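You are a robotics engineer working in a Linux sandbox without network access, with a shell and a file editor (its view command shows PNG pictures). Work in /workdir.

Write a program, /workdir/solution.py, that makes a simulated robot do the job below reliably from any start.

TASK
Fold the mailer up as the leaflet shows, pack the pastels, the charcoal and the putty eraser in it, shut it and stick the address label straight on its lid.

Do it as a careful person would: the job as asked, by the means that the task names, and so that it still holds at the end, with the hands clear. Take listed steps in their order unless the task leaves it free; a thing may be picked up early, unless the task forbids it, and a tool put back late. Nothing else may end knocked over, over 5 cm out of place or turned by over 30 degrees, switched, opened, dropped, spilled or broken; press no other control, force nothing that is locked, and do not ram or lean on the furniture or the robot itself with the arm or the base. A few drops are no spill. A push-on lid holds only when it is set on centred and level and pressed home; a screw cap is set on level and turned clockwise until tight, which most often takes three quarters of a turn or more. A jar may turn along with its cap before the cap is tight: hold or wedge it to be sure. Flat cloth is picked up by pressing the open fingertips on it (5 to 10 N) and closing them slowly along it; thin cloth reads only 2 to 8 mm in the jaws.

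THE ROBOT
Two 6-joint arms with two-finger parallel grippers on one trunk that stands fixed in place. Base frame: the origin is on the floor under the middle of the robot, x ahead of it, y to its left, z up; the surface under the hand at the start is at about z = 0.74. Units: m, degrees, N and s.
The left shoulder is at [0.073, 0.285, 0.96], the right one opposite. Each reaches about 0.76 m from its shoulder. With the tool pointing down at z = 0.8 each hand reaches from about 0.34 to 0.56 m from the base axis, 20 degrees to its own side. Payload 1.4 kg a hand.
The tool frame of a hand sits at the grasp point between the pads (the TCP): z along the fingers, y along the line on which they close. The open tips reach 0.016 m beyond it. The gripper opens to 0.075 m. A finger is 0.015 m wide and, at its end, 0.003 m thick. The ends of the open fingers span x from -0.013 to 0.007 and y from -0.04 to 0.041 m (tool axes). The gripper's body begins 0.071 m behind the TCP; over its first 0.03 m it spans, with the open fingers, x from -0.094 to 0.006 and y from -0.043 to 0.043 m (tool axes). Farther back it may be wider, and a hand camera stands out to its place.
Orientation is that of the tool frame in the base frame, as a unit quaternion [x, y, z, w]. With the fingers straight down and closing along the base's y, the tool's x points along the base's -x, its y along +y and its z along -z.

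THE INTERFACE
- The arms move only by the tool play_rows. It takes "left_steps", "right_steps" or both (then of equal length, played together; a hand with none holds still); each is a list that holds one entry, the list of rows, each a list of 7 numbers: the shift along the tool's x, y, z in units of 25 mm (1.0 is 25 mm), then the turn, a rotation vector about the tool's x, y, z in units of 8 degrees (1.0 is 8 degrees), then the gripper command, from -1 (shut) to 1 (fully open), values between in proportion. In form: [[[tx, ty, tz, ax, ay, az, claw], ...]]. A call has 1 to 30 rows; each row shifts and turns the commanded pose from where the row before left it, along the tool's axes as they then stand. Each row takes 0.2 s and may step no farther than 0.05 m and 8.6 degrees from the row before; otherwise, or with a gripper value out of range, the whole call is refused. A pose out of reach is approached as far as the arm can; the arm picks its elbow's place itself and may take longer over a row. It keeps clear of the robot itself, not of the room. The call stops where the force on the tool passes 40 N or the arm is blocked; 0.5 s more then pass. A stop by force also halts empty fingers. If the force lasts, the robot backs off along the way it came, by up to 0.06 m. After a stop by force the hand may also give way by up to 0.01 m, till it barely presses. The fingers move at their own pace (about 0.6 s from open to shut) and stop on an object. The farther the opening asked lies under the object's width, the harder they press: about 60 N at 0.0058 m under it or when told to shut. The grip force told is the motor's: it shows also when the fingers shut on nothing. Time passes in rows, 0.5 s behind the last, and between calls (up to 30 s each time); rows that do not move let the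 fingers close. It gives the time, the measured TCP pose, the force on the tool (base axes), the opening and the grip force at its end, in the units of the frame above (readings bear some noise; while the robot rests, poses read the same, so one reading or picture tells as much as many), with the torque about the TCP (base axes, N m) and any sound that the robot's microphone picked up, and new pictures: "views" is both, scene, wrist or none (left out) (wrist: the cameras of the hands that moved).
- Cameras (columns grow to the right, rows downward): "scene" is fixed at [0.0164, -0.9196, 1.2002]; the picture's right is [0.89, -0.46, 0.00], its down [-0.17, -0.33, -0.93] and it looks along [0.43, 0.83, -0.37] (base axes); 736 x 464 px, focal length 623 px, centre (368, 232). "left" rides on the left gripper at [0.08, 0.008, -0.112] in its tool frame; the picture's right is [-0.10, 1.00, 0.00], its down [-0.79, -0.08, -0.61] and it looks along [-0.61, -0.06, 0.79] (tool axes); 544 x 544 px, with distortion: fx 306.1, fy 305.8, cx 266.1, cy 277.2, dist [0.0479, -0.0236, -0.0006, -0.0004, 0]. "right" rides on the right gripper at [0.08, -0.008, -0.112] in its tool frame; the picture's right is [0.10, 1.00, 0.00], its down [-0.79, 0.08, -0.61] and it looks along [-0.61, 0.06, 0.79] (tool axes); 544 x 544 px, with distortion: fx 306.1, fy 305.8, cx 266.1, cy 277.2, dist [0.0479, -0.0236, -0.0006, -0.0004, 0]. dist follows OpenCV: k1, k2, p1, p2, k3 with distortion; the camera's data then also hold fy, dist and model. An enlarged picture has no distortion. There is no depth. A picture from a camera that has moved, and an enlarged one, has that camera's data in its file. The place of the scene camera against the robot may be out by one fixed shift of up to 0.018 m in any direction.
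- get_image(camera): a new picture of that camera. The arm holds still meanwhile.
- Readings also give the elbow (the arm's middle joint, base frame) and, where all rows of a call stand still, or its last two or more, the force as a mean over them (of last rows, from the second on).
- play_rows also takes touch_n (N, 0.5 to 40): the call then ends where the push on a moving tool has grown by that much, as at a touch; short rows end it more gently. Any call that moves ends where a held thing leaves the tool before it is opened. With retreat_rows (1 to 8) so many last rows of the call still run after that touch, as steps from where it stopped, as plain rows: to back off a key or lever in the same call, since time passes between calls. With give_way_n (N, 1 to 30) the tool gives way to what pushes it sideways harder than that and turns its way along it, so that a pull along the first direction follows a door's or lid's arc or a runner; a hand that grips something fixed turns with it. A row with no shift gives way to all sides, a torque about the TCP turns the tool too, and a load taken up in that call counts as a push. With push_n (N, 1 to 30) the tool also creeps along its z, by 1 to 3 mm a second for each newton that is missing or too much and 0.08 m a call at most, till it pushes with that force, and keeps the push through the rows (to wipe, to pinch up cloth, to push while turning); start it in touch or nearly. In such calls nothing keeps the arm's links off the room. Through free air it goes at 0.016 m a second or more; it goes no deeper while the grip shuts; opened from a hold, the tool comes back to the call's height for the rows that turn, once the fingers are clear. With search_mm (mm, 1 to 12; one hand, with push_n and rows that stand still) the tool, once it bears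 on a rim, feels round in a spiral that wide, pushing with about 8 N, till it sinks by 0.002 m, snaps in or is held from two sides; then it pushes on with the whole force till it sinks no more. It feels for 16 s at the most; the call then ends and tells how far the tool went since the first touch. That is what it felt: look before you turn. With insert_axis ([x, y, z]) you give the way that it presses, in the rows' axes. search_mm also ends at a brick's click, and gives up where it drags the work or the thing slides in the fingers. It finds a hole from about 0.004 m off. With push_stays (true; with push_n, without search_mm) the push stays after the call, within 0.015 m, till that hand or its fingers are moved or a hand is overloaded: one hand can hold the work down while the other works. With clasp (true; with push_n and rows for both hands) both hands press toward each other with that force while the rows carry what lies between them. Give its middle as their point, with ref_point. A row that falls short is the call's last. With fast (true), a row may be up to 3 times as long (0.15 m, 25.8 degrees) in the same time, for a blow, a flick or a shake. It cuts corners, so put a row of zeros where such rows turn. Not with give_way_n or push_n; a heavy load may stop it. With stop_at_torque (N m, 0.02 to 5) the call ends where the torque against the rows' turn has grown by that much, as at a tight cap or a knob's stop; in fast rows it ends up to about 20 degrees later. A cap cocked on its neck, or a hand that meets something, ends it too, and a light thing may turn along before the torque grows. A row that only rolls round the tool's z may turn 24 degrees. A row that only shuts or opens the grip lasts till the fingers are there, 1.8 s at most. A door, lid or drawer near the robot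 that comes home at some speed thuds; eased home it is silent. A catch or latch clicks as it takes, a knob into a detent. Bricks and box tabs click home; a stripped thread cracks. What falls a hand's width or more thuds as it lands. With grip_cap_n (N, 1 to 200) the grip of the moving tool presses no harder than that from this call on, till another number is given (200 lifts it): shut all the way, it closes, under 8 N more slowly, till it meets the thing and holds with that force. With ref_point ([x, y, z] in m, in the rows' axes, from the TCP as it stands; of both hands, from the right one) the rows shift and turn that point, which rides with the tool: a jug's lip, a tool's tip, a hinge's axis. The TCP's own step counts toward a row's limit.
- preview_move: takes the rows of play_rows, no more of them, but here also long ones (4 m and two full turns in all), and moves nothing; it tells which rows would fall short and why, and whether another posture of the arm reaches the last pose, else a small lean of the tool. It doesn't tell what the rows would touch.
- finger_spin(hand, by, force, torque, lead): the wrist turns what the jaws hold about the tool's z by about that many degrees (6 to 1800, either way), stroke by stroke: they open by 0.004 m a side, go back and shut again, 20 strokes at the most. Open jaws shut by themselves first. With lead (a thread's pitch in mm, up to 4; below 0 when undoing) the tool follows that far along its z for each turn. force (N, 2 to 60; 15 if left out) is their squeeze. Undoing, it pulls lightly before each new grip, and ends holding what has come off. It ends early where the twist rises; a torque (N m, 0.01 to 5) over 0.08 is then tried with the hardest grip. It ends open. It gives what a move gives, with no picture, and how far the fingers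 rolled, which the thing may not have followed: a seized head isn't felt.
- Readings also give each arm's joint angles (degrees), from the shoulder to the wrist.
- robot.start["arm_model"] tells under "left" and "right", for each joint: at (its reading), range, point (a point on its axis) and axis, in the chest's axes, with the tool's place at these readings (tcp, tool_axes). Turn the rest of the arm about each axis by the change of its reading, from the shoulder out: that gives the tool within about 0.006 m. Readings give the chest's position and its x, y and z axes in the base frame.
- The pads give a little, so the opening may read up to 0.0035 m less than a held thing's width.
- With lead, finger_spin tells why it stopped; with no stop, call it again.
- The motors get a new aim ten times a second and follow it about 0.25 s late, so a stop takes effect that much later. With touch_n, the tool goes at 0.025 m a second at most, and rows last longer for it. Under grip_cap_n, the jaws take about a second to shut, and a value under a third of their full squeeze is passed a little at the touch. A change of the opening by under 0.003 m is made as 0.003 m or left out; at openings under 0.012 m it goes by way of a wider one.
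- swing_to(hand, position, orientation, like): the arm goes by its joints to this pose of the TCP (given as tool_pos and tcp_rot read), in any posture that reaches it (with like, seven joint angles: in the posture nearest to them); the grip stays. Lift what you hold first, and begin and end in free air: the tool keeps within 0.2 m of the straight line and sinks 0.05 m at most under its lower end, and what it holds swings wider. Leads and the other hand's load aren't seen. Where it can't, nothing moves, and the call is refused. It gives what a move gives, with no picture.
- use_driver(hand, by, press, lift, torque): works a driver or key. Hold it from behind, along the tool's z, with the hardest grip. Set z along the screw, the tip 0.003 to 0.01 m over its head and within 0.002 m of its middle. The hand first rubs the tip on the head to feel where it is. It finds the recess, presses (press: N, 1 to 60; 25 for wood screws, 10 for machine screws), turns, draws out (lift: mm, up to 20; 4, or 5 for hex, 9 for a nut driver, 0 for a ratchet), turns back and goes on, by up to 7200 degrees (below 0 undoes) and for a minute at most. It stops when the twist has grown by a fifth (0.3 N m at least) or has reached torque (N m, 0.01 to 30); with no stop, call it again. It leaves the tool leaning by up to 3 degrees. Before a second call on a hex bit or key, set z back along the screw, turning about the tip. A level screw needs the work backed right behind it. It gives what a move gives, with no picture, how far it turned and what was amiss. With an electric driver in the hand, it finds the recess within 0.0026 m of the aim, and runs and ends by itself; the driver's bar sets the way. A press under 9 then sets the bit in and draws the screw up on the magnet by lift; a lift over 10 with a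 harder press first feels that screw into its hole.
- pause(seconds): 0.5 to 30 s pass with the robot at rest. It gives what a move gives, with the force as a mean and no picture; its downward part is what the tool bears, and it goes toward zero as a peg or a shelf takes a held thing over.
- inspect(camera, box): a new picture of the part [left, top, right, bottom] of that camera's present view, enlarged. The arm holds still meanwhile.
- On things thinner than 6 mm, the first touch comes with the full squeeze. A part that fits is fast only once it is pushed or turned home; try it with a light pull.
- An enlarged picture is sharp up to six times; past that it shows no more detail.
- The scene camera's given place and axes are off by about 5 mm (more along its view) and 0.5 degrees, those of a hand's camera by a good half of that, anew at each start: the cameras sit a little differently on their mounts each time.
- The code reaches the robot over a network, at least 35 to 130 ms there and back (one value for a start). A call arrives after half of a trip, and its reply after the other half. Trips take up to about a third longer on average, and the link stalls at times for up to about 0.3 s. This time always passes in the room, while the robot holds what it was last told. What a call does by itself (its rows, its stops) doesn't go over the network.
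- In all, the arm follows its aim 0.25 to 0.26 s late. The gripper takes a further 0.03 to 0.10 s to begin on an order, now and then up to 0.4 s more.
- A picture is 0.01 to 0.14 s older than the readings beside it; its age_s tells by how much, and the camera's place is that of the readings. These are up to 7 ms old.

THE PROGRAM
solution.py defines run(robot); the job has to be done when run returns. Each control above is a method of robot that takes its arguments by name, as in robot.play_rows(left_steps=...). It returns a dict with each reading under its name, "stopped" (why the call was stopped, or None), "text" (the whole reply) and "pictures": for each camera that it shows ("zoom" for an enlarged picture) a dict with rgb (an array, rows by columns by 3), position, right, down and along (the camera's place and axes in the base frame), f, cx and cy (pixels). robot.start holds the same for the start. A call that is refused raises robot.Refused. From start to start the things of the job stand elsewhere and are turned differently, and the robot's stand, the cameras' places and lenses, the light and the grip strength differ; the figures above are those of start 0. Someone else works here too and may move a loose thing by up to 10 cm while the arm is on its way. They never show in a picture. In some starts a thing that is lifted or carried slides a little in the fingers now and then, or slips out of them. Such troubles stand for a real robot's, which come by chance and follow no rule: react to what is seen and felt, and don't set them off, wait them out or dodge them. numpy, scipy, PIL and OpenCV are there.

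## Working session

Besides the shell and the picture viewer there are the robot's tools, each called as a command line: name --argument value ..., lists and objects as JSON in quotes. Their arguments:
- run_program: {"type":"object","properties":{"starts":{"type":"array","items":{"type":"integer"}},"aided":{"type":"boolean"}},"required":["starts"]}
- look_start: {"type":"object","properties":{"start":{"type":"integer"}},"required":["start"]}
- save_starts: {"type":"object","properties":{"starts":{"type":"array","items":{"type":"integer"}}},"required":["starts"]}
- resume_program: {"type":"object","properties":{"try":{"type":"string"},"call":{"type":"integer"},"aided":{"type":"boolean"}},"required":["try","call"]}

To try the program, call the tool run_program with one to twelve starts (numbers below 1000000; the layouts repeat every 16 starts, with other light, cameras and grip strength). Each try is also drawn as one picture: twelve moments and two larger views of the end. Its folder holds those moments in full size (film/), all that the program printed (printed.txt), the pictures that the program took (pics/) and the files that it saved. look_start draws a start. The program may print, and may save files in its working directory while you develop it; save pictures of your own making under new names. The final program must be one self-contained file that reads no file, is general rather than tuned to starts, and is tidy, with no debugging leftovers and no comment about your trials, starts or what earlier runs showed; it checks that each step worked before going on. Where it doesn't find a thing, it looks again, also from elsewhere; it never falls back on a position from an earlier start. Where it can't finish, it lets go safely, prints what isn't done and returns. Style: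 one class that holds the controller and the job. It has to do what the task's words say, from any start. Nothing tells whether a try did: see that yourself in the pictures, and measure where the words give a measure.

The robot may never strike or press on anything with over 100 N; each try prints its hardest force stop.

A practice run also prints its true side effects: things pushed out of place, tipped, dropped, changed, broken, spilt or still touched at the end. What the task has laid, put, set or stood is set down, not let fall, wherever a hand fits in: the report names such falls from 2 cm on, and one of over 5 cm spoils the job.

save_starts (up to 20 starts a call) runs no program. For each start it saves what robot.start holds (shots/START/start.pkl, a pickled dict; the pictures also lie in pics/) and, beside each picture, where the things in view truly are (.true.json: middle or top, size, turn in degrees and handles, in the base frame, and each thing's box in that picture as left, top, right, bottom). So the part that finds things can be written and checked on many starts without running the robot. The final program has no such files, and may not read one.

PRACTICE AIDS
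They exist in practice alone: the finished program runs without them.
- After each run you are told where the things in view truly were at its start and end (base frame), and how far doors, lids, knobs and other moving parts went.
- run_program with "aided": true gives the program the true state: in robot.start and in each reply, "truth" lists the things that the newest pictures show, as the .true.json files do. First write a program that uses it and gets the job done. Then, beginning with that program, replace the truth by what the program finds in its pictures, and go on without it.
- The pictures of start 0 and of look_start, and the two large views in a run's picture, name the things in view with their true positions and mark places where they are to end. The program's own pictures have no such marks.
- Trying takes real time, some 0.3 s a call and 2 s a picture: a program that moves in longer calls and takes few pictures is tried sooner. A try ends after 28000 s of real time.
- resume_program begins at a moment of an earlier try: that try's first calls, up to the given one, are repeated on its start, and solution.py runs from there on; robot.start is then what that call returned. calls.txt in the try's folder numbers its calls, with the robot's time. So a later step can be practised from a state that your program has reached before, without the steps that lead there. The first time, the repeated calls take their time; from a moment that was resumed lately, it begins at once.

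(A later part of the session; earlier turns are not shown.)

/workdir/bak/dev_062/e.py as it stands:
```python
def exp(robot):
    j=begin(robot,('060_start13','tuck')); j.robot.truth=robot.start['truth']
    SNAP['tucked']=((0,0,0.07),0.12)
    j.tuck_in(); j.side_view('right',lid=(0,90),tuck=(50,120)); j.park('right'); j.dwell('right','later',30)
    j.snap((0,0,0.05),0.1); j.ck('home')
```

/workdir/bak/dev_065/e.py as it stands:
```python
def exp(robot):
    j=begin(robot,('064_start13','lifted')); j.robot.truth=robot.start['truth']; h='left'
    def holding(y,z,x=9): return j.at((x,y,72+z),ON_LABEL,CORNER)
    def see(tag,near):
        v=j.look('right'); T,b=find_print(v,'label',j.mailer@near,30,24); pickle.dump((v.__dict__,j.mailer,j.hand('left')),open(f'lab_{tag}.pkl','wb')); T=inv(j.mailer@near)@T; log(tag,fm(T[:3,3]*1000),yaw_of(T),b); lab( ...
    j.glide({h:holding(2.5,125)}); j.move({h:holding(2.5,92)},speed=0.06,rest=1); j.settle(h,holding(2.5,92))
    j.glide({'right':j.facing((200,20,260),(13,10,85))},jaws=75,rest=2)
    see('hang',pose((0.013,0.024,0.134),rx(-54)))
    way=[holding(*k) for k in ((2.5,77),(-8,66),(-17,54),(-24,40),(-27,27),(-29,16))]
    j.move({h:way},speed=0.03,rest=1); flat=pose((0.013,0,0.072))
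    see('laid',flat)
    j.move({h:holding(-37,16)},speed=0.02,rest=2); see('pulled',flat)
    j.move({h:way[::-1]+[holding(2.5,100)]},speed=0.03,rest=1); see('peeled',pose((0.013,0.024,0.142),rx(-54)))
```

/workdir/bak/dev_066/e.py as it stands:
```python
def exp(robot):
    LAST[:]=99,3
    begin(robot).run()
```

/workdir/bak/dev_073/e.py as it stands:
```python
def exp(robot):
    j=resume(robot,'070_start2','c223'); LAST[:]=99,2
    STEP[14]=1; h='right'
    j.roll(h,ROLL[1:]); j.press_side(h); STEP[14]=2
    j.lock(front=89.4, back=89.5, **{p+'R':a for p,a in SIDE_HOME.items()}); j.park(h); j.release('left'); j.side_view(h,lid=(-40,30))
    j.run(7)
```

```bash
cd /workdir && cat dev/e.py && wc -l dev/*.py | tail -40
```

```text
def exp(robot):
    j=resume(robot,'074_start2','9'); LAST[:]=99,2
    j.run(9)
    49 dev/geo2.py
    19 dev/hv.py
     5 dev/items.py
    29 dev/lay.py
    71 dev/lib0.py
   140 dev/lid.py
   126 dev/lid_old.py
    13 dev/mont.py
    19 dev/o1.py
     7 dev/o2.py
    23 dev/p5.py
    75 dev/prints.py
    12 dev/r10.py
    20 dev/r11.py
    20 dev/r12.py
    18 dev/r13.py
    14 dev/r14.py
     8 dev/r15.py
    36 dev/r2.py
     7 dev/r3.py
    41 dev/r4.py
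    23 dev/r5.py
    10 dev/r6.py
     8 dev/r7.py
     7 dev/r8.py
    20 dev/r9.py
    20 dev/roll1.py
    82 dev/sim.py
    22 dev/t1.py
     9 dev/t2.py
    23 dev/t3.py
     5 dev/t4.py
    17 dev/t5.py
    23 dev/t6.py
     6 dev/t7.py
    12 dev/t8.py
    11 dev/t9.py
   127 dev/vis0.py
    20 dev/vt.py
  3234 total
```

```bash
cd /workdir && cat dev/lid.py && cat dev/fin.py
```

```text
    # ------------------------------------------------------------ the lid's flaps

    def bending(self, h, grip, angles, rests, weight):
        """The pose in which a hand that pinches a flap of the lid holds the creases at `angles` against their spring."""
        point, R = self.held(grip, **angles)
        creases = [self.crease(name, **angles) for name in ("back", *angles)]
        A = np.array([np.r_[np.cross(C[:3, 0], (point - C[:3, 3]) * MM), C[:3, 0]] for C in creases])
        moments = [0] + [crease_moment(name, angle, rests[name]) for name, angle in angles.items()]
        effort, slack = np.diag([100.0] * 3 + [0.5] * 3), np.diag([0.1] + [1e-4] * len(angles))
        load = np.r_[-weight * UP, 0, 0, 0]
        wrench = load + effort @ A.T @ np.linalg.solve(A @ effort @ A.T + slack, moments - A @ load)
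        return self.pressing(h, point, R, wrench[:3], moment=wrench[3:])

    def between(self, **ends):
        """The states through which the creases pass on their way to these angles."""
        begins = [self.angles.get(name, 0) for name in ends]
        count = int(np.abs(np.subtract(list(ends.values()), begins)).max() / 12) + 2
        return [dict(zip(ends, k)) for k in np.linspace(begins, list(ends.values()), count)[1:]]

    def carry(self, grips, rests, lid, angle, weight=0):
        """Takes pinched flaps of the lid, and the lid by them, to these angles."""
        states = self.between(lid=lid, **{grip.panel: angle for grip in grips.values()})
        self.turning({h: [self.bending(h, grip, {name: state[name] for name in ("lid", grip.panel)},
                                       {"lid": max(rests[0], state["lid"] - 6), grip.panel: rests[1]}, weight)
                          for state in states] for h, grip in grips.items()}, states, speed=0.08, rest=1)
        self.note(list(grips)[0], 'carried')

    def fold_tuck(self):
        self.clamp("left", lean=38)
        self.park("right")
        grips = {"right": grip_on("tuck", (15, 272), (-0.6, -1), (1, 0))}
        self.pinch("right", grips["right"], 75, tuck=36)
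        self.carry(grips, (self.angles["lid"], 0), -32, 112)
        self.dwell("right", 'bent')
        self.carry(grips, (-6, 68), -3, 73)
        self.release("right")
        self.angles.update(lid=-3, tuck=66)
        self.side_view("right", lid=(-60, 20), tuck=(0, 120))
        require(self.angles["tuck"] > 45, "the tuck flap isn't folded")

    def fold_wing(self, h):
        """One finger pushes the wing round while the other comes to back the lid, and the two squeeze the fold."""
        s, name = SIDE[h], "wing" + h[0].upper()
        R = rx(-2) @ ry(s * 62) @ down(90 - 90 * s)

        def fork(wing, lid, back, off=0.0, pushing=False):
            P = panel_poses({**self.angles, "lid": lid, name: wing})[name]
            point = apply(P, np.array([s * 129, 192, -off]) * MM) / MM
            gap = np.clip(61 + back - point[1], 0, 75)
            force = P[:3, 2] * (1, wing < 90, 0) * crease_moment(name, wing) / (42 * MM) * pushing
            return self.pressing(h, point, R, force, np.array([-7.5, s * gap / 2, 16]) * MM), gap

        self.clamp(OTHER[h], lean=25 if h == "left" else 38)
        self.side_view(h, lid=(-45, 15))
        start = fork(0, self.angles["lid"], -99, off=24)[0]
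        self.glide({h: shifted(start, self.mailer[:3, :3] @ (s * 55, 0, 25) * MM)}, jaws=0)
        self.move({h: start}, rest=1)
        way = [(12, self.angles["lid"], -99), (20, 6, -30), (40, 7, -15), (60, 4, 5), (78, 2, 18), (95, 0, 18), (112, 0, 10),
               (128, 0, 3), (140, 0, 0), (151, 0, 0)]
        path, gaps = zip(*(fork(*row, pushing=True) for row in way))
        self.turning({h: path}, [{name: wing, "lid": lid} for wing, lid, _ in way], jaws=list(gaps), speed=0.04, rest=2)
        self.dwell(h, 'squeezed')
        way = [(135, 0, 3), (115, 0, 8), (95, 0, 12), (75, 0, 12)]
        path, gaps = zip(*(fork(*row) for row in way))
        self.turning({h: path}, [{name: max(wing, 92), "lid": lid} for wing, lid, _ in way], jaws=list(gaps), speed=0.06)
        self.move({h: shifted(self.goal[h], self.mailer[:3, :3] @ (s * 60, 0, 20) * MM)})
        self.note(h, 'free')
        self.park(h)
        self.side_view(h, lid=(-30, 15), **{name: (0, 120)})
        require(self.angles[name] > 82, f"the lid's {h} wing isn't folded in")

    def spot(self, panel, place, off=0.0, **angles):
        """A place (mm) on a panel's outer face, and the way into the panel there."""
        P = panel_poses({**self.angles, **angles})[panel]
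        return apply(P, np.array([*place, -3 - off]) * MM) / MM, P[:3, 2]

    def tuck_in(self):
        """One hand presses the lid down while the other bends the tuck flap in behind the front wall."""
        on_lid, tuck_spot, rest = rx(-6) @ ry(-35) @ down(180), (-7, 284), self.angles["tuck"]

        def on_tuck(lid):
            return rx(np.interp(lid, (-15, 45), (20, 50))) @ ry(25) @ down(0)

        def lever(lid):
            return np.interp(lid, (18, 42), (55, 33))

        def bending(tuck):
            return PANELS["tuck"].stiffness * (tuck - rest) / (40 * MM)

        def pusher(lid, tuck):
            point, normal = self.spot("tuck", tuck_spot, lid=lid, tuck=tuck)
            return self.pressing("right", point, on_tuck(lid), normal * bending(tuck))

        def backer(lid, tuck):
            point, normal = self.spot("lid", (7, 130 + lever(lid)), lid=lid)
            moment = 0.3 - bending(tuck) * (40 + 114 * np.cos(np.radians(tuck))) * MM
            return self.pressing("left", point, on_lid, normal * moment / (lever(lid) * MM))

        self.release(*HANDS)
        self.park("left")
        self.side_view("right", lid=(-30, 70))
        lid = self.angles["lid"]
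        self.glide({"right": self.at(self.spot("tuck", tuck_spot, 30)[0] + (30, -10, 25), on_tuck(lid))}, jaws=0)
        self.move({"right": [self.at(self.spot("tuck", tuck_spot, off)[0], on_tuck(lid)) for off in (25, 6)]}, speed=0.08, rest=1)
        states = self.between(lid=max(18, lid + 4), tuck=rest + 8)
        self.turning({"right": [pusher(**state) for state in states]}, states, speed=0.05, rest=1)
        self.note("right", 'lowered')
        over = self.spot("lid", (7, 130 + lever(self.angles["lid"])), 18)[0]
        self.glide({"left": self.at(over + (-110, 0, 50), on_lid)}, jaws=0)
        self.move({"left": self.at(over, on_lid)}, rest=1)
        self.move({"left": backer(**states[-1])}, speed=0.04, rest=1)
        self.note("left", 'backed')
        for lid, tuck in ((42, rest + 14), (43, 113), (66, 113), (68, 102)):
            states = self.between(lid=lid, tuck=tuck)
            self.turning({"left": [backer(**state) for state in states], "right": [pusher(**state) for state in states]},
                         states, speed=0.03, rest=2)
            self.note("left", 'tuck%d' % lid)
            self.note("right", 'tuck')
        self.move({"right": self.hand("right") @ pose((0, 0, -20 * MM)),
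                   "left": self.pressing("left", self.tip("left"), on_lid, -11 * UP)}, speed=0.04)
        self.note("left", 'tucked')
        self.move({"right": self.at((10, -75, 140), on_tuck(0))})

    def shut(self):
        if self.angles["lid"] < 72:
            self.tuck_in()
        R, states = rx(27) @ ry(25) @ down(0), [dict(lid=lid, tuck=171 - 0.9 * lid) for lid in (66, 75, 85, 90)]
        self.glide({"right": self.at((0, -25, 135), R)}, jaws=0)
        self.turning({"right": [self.pressing("right", self.spot("lid", (-7, 222), **state)[0], R, -5 * UP) for state in states]},
                     states, speed=0.05)
        self.note("right", 'down')
        self.move({"right": self.pressing("right", self.tip("right"), R, -18 * UP)}, speed=0.04, rest=3)
        self.note("right", 'home')
        self.lift_off(*(h for h in HANDS if self.tip(h)[2] < 150), height=150)
        self.park("left")
        self.angles.update(lid=91.5, tuck=88, wingL=92, wingR=92)
        self.side_view("right", lid=(0, 95))
        require(self.angles["lid"] > 86, "the lid doesn't stay shut")
        self.lock(back=90.5, lid=91, tuck=88, wingL=92, wingR=92)

    # ------------------------------------------------------------ the goods

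    def present_tray(self):
        """Slides the open mailer to where the right hand can load it."""
        self.home = flat_pose(0.39, np.clip(self.label[1, 3] - 0.355, -0.025, 0), -90)
        self.clamp("left" if self.mailer[1, 3] > 0 else "right")
        self.release(*HANDS)
        self.side_view("right", lid=(-45, 15))

    def grip_for(self, name, top):
        """A grip that the right hand can take: its pose in the frame of the thing's top, and the thing's size along
        and across the fingers."""
        length, width, height = PRINTS[name].size
        for lean in (8, -12) if length < 60 else (8, 0):
            for yaw in (90, 270, 0, 180) if length < 60 else (0, 180):
                grip = hand_at(np.array([PACKING[name][0], 0, 4.5 - height]) * MM, ry(lean) @ down(0))
                if self.can_reach("right", top @ pose(R=rz(yaw)) @ grip):
                    return yaw, grip, *((width, length) if yaw % 180 else (length, width))
        raise Unfinished(f"the {name} can't be reached")

    def feel_down(self, h, level):
        """Lowers the fingertips until they, or what they hold, touch down at about this level, and takes the load off."""
        low = shifted(self.goal[h], (level - 6 * MM - apply(self.hand(h), POINT)[2]) * UP)
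        self.move({h: shifted(low, 18 * MM * UP)}, speed=0.1)
        self.move({h: low}, speed=0.04, rest=1)
        self.move({h: shifted(low, max(apply(self.hand(h), POINT)[2] - level + 6 * MM, 0) * UP)})

    def pick(self, name, top):
        """Takes a thing up by its sides, and tells how it is held."""
        h = "right"
        yaw, grip, length, width = self.grip_for(name, top)
        self.glide({h: shifted(top @ pose(R=rz(yaw)) @ grip, 60 * MM * UP)})
        self.move({h: shifted(self.goal[h], -32 * MM * UP)}, rest=2)
        top = self.sight(h, name, top, least=0.5, reach=20, swing=12)
        require(top is not None, f"the {name} isn't where it was seen")
        around = top @ pose(R=rz(yaw)) @ grip
        self.move({h: shifted(around, 22 * MM * UP)}, jaws=width + 23, rest=1)
        self.settle(h, self.goal[h], within=1.5 * MM, tries=2)
        self.feel_down(h, BOARD)
        self.move({h: shifted(self.goal[h], 3 * MM * UP)})
        self.jaws(h, 0, grip_cap_n=PACKING[name][1], rest=7)
        self.note(h, 'gripped')
        self.set_down = h, around
        self.move({h: shifted(around, (TABLE + 0.12 - around[2, 3]) * UP)}, speed=0.1)
        return yaw, grip, length, width

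    def pack(self, name):
        h, height, (end, row) = "right", PRINTS[name].size[2], PACKING[name][2]
        top = self.search(h, name, GOODS_PLACES + [self.mailer[:2, 3]], BOARD + height * MM)
        if (np.abs(inv(self.mailer) @ top)[:2, 3] < (0.095, 0.06)).all():
            return
        yaw, grip, length, width = self.pick(name, top)
        place = self.mailer @ pose(np.array([end + length / 2, row, 2 + height]) * MM)
        over = shifted(place @ grip, 98 * MM * UP)

        def check_hold():
            require(abs(self.gap(h) / MM - width) < 6, f"the {name} isn't in the fingers")

        check_hold()
        self.glide({h: shifted(over, self.mailer[:3, 0] * (0.28 - (end + length / 2) * MM))})
        check_hold()
        self.move({h: over}, rest=1)
        self.note(h, 'over')
        check_hold()
        self.set_down = h, place @ grip
        self.settle(h, over, within=1.5 * MM, tries=2)
        self.feel_down(h, TABLE + 9 * MM)
        self.note(h, 'set')
        self.jaws(h, width + 9, grip_cap_n=200, rest=2)
        self.set_down = None
        if name == "charcoal":
            self.nudge_back(h, row - width / 2)
        self.lift_off(h, height=130)
        self.side_view(h, lid=(-45, 15))
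        self.glide({h: self.facing((95, -25, 275), (15, 0, 20))}, jaws=75, rest=2)
        require(self.sight(h, name, place @ pose(R=rz(yaw)), least=0.45, reach=36, swing=15) is not None,
                f"the {name} isn't seen in the mailer")

    def nudge_back(self, h, face):
        """Slides what has been set down to the back wall, which leaves the front of the floor free."""
        R = ry(8) @ down(0)
        self.move({h: shifted(self.goal[h], 25 * MM * UP)})
        self.move({h: self.at((0, face - 12, 32), R)}, jaws=0, rest=2)
        self.move({h: [self.at((0, face - 12, 9), R), self.at((0, 22, 9), R)]}, speed=0.04, rest=1)
        self.note(h, 'nudged')
        self.move({h: self.at((0, 0, 20), R)})

    # ------------------------------------------------------------ the label

    def find_label(self):
        places = LABEL_PLACES if self.label is None else [self.label[:2, 3]] + LABEL_PLACES
        self.label = self.search("left", "label", places, FEEDER, swing=24)

    def take_label(self):
        """Pinches the end that overhangs the feeder and lifts the label off."""
        def by(y, z):
            return self.label @ hand_at(np.array([-4, y, z]) * MM, ON_LABEL, CORNER)

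        self.find_label()
        self.glide({"left": by(-65, 60)}, jaws=40)
        self.move({"left": [by(-58, 22), by(-39, 3)]}, speed=0.06, rest=1)
        self.settle("left", by(-39, 3), within=1.5 * MM, tries=2)
        self.set_down = "left", by(-38, 14)
        self.move({"left": [by(-39, 5), by(-38, 11)]}, jaws=[18, 0], speed=0.01, rest=3)
        self.move({"left": [by(-36, 35), by(-20, 80), by(-20, 125)]}, speed=0.05)

    def lay_label(self):
        """Measures how the label hangs in the fingers, sets its far edge on the lid and lays it down from there."""
        def holding(y, z):
            return self.at((7, y, 72 + z), ON_LABEL, CORNER)

        hanging = inv(holding(0, 0)) @ self.mailer @ pose(np.array([11, 0, 72]) * MM, rx(-54.5))
        self.glide({"left": holding(-25, 125)})
        self.move({"left": holding(-25, 92)}, speed=0.06, rest=3)
        slip = fit_label(self.look("right"), self.hand("left") @ hanging)
        require(slip is not None, "the label isn't in the fingers")
        self.say('slip', slip[:2, 3] / MM, yaw_of(slip))
        mend = hanging @ inv(slip) @ inv(hanging)
        self.move({"left": holding(2.5, 92) @ mend}, speed=0.06, rest=1)
        self.move({"left": [holding(y, z) @ mend for y, z in LAYING]}, speed=0.03, rest=1)
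        self.set_down = None
        self.note("left", 'laid', CORNER)
        R = rx(5) @ ry(28) @ down(0)
        self.glide({"right": self.at((50, 30, 125), R)}, jaws=0)
        self.dab((5, 30), R)
        self.jaws("left", 16, rest=3)
        self.move({"left": [holding(-70, 18) @ mend, holding(-75, 70) @ mend]}, speed=0.04)
        self.park("left")
        self.lift_off("right", height=90)

    def dab(self, spot, R):
        z = 72 + 0.04 * spot[1] + 7 * abs(R[2, 0])
        self.move({"right": self.at((*spot, z + 12), R)}, speed=0.1)
        self.move({"right": [self.at((*spot, z - 1), R), self.pressing("right", (*spot, z), R, -9 * UP)]}, speed=0.05, rest=1)

    def stick_label(self):
        self.home = flat_pose(0.39, 0.04, -102)
        self.slide_home(75, 74, within=14)
        self.glide({"right": self.facing((200, 20, 260), (13, 10, 85))}, jaws=75, rest=2)
        self.locate("right")
        if self.sight("right", "label", self.mailer @ pose(72 * MM * UP), reach=40, swing=30) is None:
            self.take_label()
            self.lay_label()

    def press_label(self):
        """Presses the label on from its far end to its near one, and checks how it lies."""
        R = rx(8) @ ry(12) @ down(0)
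        self.glide({"right": self.at((11, 40, 100), R)}, jaws=0)
        for y in np.linspace(47.5, -47.5, 6):
            for x in (11, -13, 35):
                self.dab((x, y), R)
                self.move({"right": shifted(self.hand("right"), 10 * MM * UP)})
            self.note("right", 'dab')
        self.lift_off("right", height=150)
        self.glide({"right": self.facing((150, -20, 290), (13, 0, 74))}, jaws=75, rest=2)
        self.locate("right")
        label = self.sight("right", "label", self.mailer @ pose(72 * MM * UP), reach=40, swing=30)
        require(label is not None, "the label isn't seen on the lid")
        self.say('on lid', (inv(self.mailer) @ label)[:2, 3] / MM, yaw_of(inv(self.mailer) @ label))
        require(abs(yaw_of(inv(self.mailer) @ label)) < 8, "the label lies askew")
        self.park("right")

    # ------------------------------------------------------------ the whole job

    def stand_back(self, h):
        """Opens a hand a little and takes it up and away, leaning it as the arm's reach asks."""
        self.withdraw(h, opening=self.gap(h) / MM + 12, by=15)
        R = (inv(self.mailer) @ self.hand(h))[:3, :3]
        point = (self.tip(h) - 50 * R[:, 2]) * (1, 1, 0) + 175 * UP
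        goals = [self.at(point, rx(lean) @ R) for lean in (0, 15, 30)]
        self.glide({h: max(goals, key=lambda T: min(any_inverse(self.chain[h], self.errors[h], T)[1], 3))})

    def let_go(self, keep=()):
        """Sets down what a hand carries and takes the hands clear, but for one that has a panel to `keep`."""
        if self.set_down:
            (h, T), self.set_down = self.set_down, None
            self.move({h: [shifted(T, max(0.0, self.goal[h][2, 3] - T[2, 3]) * UP), T]}, speed=0.08)
        for h in sorted(HANDS, key=lambda h: h in self.holding):
            if h not in self.holding and np.abs(self.aimed[h] - PARKED).max() > 1 and self.tip(h)[2] < 165:
                self.stand_back(h)
            if self.holding.get(h) not in keep or not MM < self.gap(h) < 9 * MM:
                self.release(h)

    def look_again(self, creases):
        """Finds the mailer anew, and how the creases that were last worked on stand."""
        doubt = {name: (-45, 125) for name in creases if name not in self.locked}
        for h in HANDS if any(name.endswith("L") for name in creases) else HANDS[::-1]:
            if h not in self.holding:
                if self.tried(self.side_view, h, **doubt):
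                    return
                self.park(h)

    def tried(self, action, *args, **options):
        try:
            action(*args, **options)
            return True
        except (Unfinished, self.robot.Refused) as trouble:
            print("Trouble:", trouble)
            self.troubled(trouble)
            return False

    def attempt(self, step, creases):
        for keep in (("front", "lid"), ("front", "lid"), (), ()):
            if self.tried(step):
                return True
            if self.mailer is not None:
                if not self.tried(self.let_go, keep):
                    self.tried(self.let_go)
                self.tried(self.look_again, creases)
        return False

    def steps(self):
        """The job: each step's name, its method and the creases that it works on."""
        h, g = HANDS if self.home is None or self.label[1, 3] > min(0.355, self.label[0, 3]) else HANDS[::-1]
        H, G = h[0].upper(), g[0].upper()
        return [("find the mailer", self.survey, []),
                ("lay the blank square", self.square_up, []),
                ("fold up the front wall", partial(self.front_wall, h), ["front"]),
                ("fold in one front ear", partial(self.front_ear, g), ["front", "fear" + G]),
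                ("fold in the other front ear", partial(self.front_ear, h), ["front", "fear" + H]),
                ("fold up the back wall", partial(self.back_wall, h), ["back", "lid"]),
                ("roll in one side", partial(self.side, h), ["back", "lid", "outer" + H, "inner" + H]),
                ("roll in the other side", partial(self.side, g), ["outer" + G, "inner" + G]),
                ("set the mailer ready", self.present_tray, ["lid"]),
                *[(f"pack the {name}", partial(self.pack, name), ["lid"]) for name in PACKING],
                ("fold the tuck flap", self.fold_tuck, ["lid", "tuck"]),
                ("fold the right wing", partial(self.fold_wing, "right"), ["lid", "wingR"]),
                ("fold the left wing", partial(self.fold_wing, "left"), ["lid", "wingL"]),
                ("shut the lid", self.shut, ["lid", "tuck"]),
                ("lay the label on the lid", self.stick_label, []),
                ("press the label on", self.press_label, [])]

    def run(self, first=0):
        for i in range(first, len(self.steps())):
            name, step, creases = self.steps()[i]
            self.starting(i, name)
            if not self.attempt(step, creases):
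                print("Not done:", "; ".join(name for name, _, _ in self.steps()[i:]))
                return
        print("The mailer is folded, packed, shut and labelled.")
```

resume_program --try "074_start2" --call 364 --aided true

```text
start 2: the program ran to its end; ended at 1368 s after 259 calls; force stops 0; side effects: none; picture: runs/078_start2/film.png
truly, at the start (base frame, m): mailer middle [0.336, -0.048, 0.741], turned -62.0 degrees; pastels middle [0.386, -0.415, 0.757], turned -84.0 degrees; mailer inside top [0.34, -0.046, 0.743], turned -62.0 degrees; charcoal middle [0.311, -0.418, 0.756], turned -90.0 degrees; putty eraser middle [0.248, -0.431, 0.756], turned -79.0 degrees; label middle [0.348, 0.28, 0.815], turned -90.0 degrees; mailer front wall middle [0.253, -0.093, 0.741], turned to 0.0 degrees (shut 90.0, open 0.0); mailer left front ear middle [0.197, 0.015, 0.741], turned to -0.0 degrees (shut 90.0, open 0.0); mailer left outer wall middle [0.273, 0.07, 0.741], turned to -0.0 degrees (shut 90.0, open 0.0); mailer left wall top middle [0.254, 0.104, 0.741], turned to 0.0 degrees (shut 90.0, open 0.0); mailer back wall middle [0.42, -0.003, 0.741], turned to -0.0 degrees (shut 90.0, open 0.0); mailer left back ear middle [0.361, 0.103, 0.741], turned to 0.0 degrees (shut 90.0, open 0.0); mailer left inner wall middle [0.236, 0.138, 0.741], turned to 0.0 degrees (shut 90.0, open 0.0); mailer right front ear middle [0.312, -0.199, 0.741], turned to -0.0 degrees (shut 90.0, open 0.0); mailer right outer wall middle [0.4, -0.166, 0.741], turned to -0.0 degrees (shut 90.0, open 0.0); picking board middle [0.321, -0.418, 0.744], turned -87.0 degrees
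truly, at the end (base frame, m): label middle [0.376, 0.035, 0.813], turned -101.0 degrees; label feeder middle [0.374, 0.28, 0.777], turned -90.0 degrees; picking board middle [0.321, -0.418, 0.744], turned -87.0 degrees; folded orange t-shirt middle [0.372, 0.485, 0.771], turned -89.0 degrees; mailer left wall top middle [0.398, 0.139, 0.813], turned to 89.3 degrees (shut 90.0, open 0.0); folded orange t-shirt middle [0.381, 0.478, 0.75], turned -91.0 degrees; mailer left front ear middle [0.366, 0.145, 0.776], turned to 89.5 degrees (shut 90.0, open 0.0); mailer left outer wall middle [0.398, 0.142, 0.777], turned to 89.6 degrees (shut 90.0, open 0.0); mailer left lid wing middle [0.398, 0.131, 0.784], turned to 89.2 degrees (shut 90.0, open 0.0); mailer left inner wall middle [0.397, 0.135, 0.778], turned to 90.1 degrees (shut 90.0, open 0.0); mailer right wall top middle [0.363, -0.048, 0.813], turned to 87.1 degrees (shut 90.0, open 0.0); mailer lid middle [0.381, 0.045, 0.81], turned to 91.5 degrees (shut 90.0, open 0.0); mailer front wall middle [0.322, 0.056, 0.777], turned to 89.5 degrees (shut 90.0, open 0.0); mailer leaflet middle [0.63, -0.435, 0.873], turned -90.0 degrees; mailer right outer wall middle [0.362, -0.052, 0.777], turned to 89.6 degrees (shut 90.0, open 0.0); mailer right lid wing middle [0.366, -0.041, 0.784], turned to 89.2 degrees (shut 90.0, open 0.0)
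truly, parts that move: mailer front wall turns from 90 (shut) to 0 (open) degrees: 0 at the start, 0 to 91.1 on the way, 89.5 at the end; mailer left front ear turns from 90 (shut) to 0 (open) degrees: -0 at the start, -0 to 89.6 on the way, 89.5 at the end; mailer left outer wall turns from 90 (shut) to 0 (open) degrees: -0 at the start, -0 to 89.6 on the way, 89.6 at the end; mailer left wall top turns from 90 (shut) to 0 (open) degrees: 0 at the start, 0 to 89.3 on the way, 89.3 at the end; mailer back wall turns from 90 (shut) to 0 (open) degrees: -0 at the start, -0 to 91.1 on the way, 90.8 at the end; mailer left back ear turns from 90 (shut) to 0 (open) degrees: 0 at the start, 0 to 90 on the way, 89.5 at the end; mailer left inner wall turns from 90 (shut) to 0 (open) degrees: 0 at the start, 0 to 90.7 on the way, 90.1 at the end; mailer right front ear turns from 90 (shut) to 0 (open) degrees: -0 at the start, -0 to 89.7 on the way, 89.7 at the end
The mailer is folded, packed, shut and labelled.
```

View /workdir/runs/078_start2/film.png

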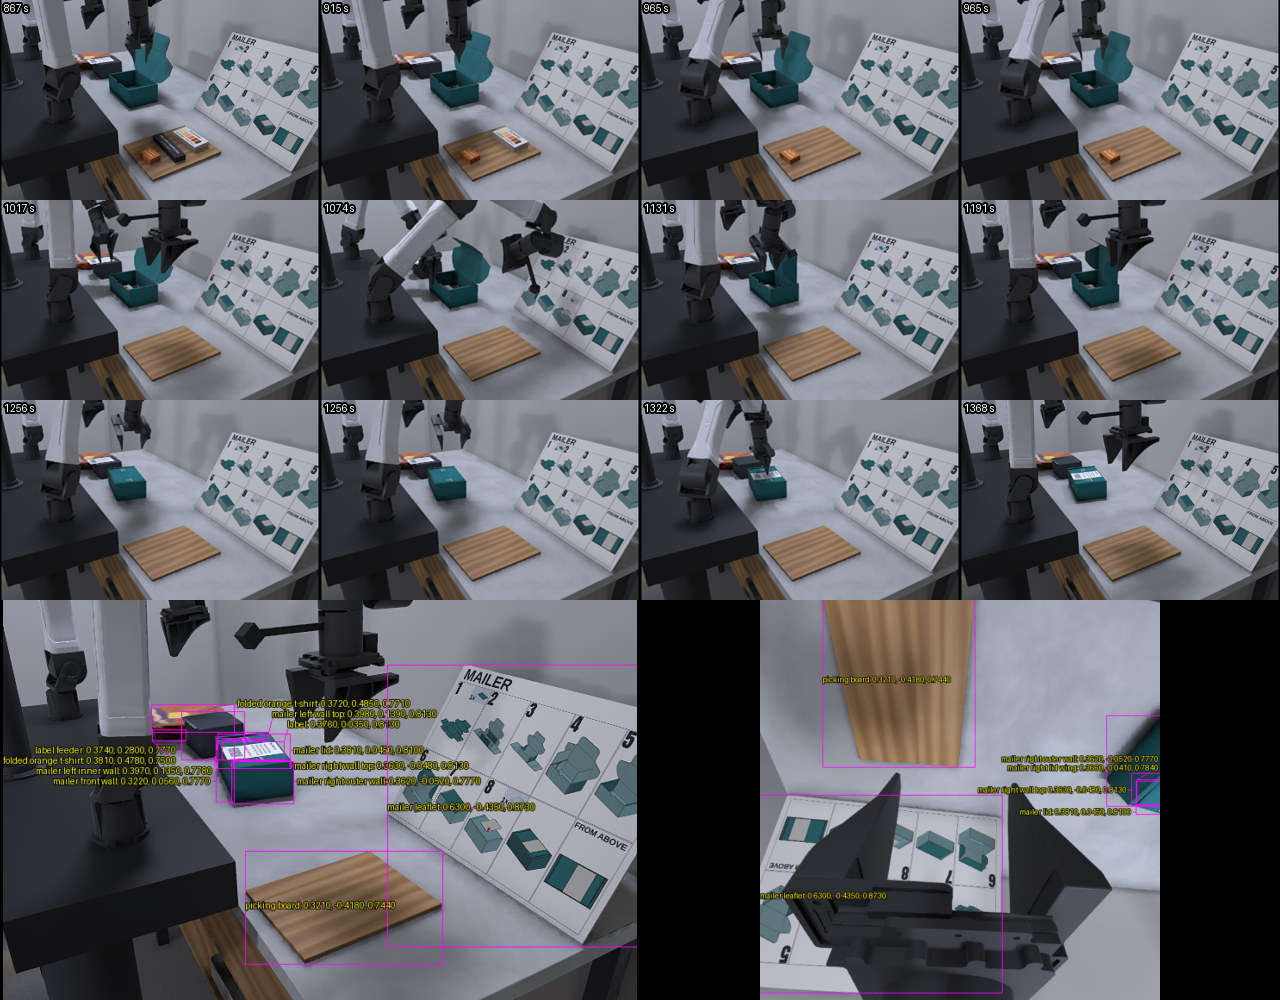

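```bash
cd /workdir && grep -E '=====|TROUBLE|EXC|slip|on lid' runs/078*/log.txt | cut -c1-200; ls runs/078_start2 | head -30; tail -5 runs/078_start2/printed.txt
```

```text
===== 9 pack the charcoal call 364 t 866.7 01:39:42
===== 10 pack the pastels call 398 t 918.6 01:40:27
===== 11 pack the putty eraser call 425 t 965.1 01:41:13
===== 12 fold the tuck flap call 454 t 1009.1 01:41:56
===== 13 fold the right wing call 471 t 1067.7 01:43:51
===== 14 fold the left wing call 482 t 1115.2 01:45:43
===== 15 shut the lid call 503 t 1181.9 01:48:07
===== 16 lay the label on the lid call 528 t 1234.7 01:49:12
554 slip [-9.936 10.916] 3.931434335949082
===== 17 press the label on call 563 t 1297.9 01:50:34
622 on lid [14.009 -3.   ] 0.49999999999999684
calls.txt
ck_10.pkl
ck_11.pkl
ck_12.pkl
ck_13.pkl
ck_14.pkl
ck_15.pkl
ck_16.pkl
ck_17.pkl
ck_9.pkl
ck_c380.pkl
ck_c383.pkl
ck_c388.pkl
ck_c392.pkl
ck_c411.pkl
ck_c415.pkl
ck_c419.pkl
ck_c440.pkl
ck_c443.pkl
ck_c448.pkl
ck_c458.pkl
ck_c460.pkl
ck_c463.pkl
ck_c464.pkl
ck_c465.pkl
ck_c466.pkl
ck_c477.pkl
ck_c479.pkl
ck_c489.pkl
ck_c491.pkl
The mailer is folded, packed, shut and labelled.
```

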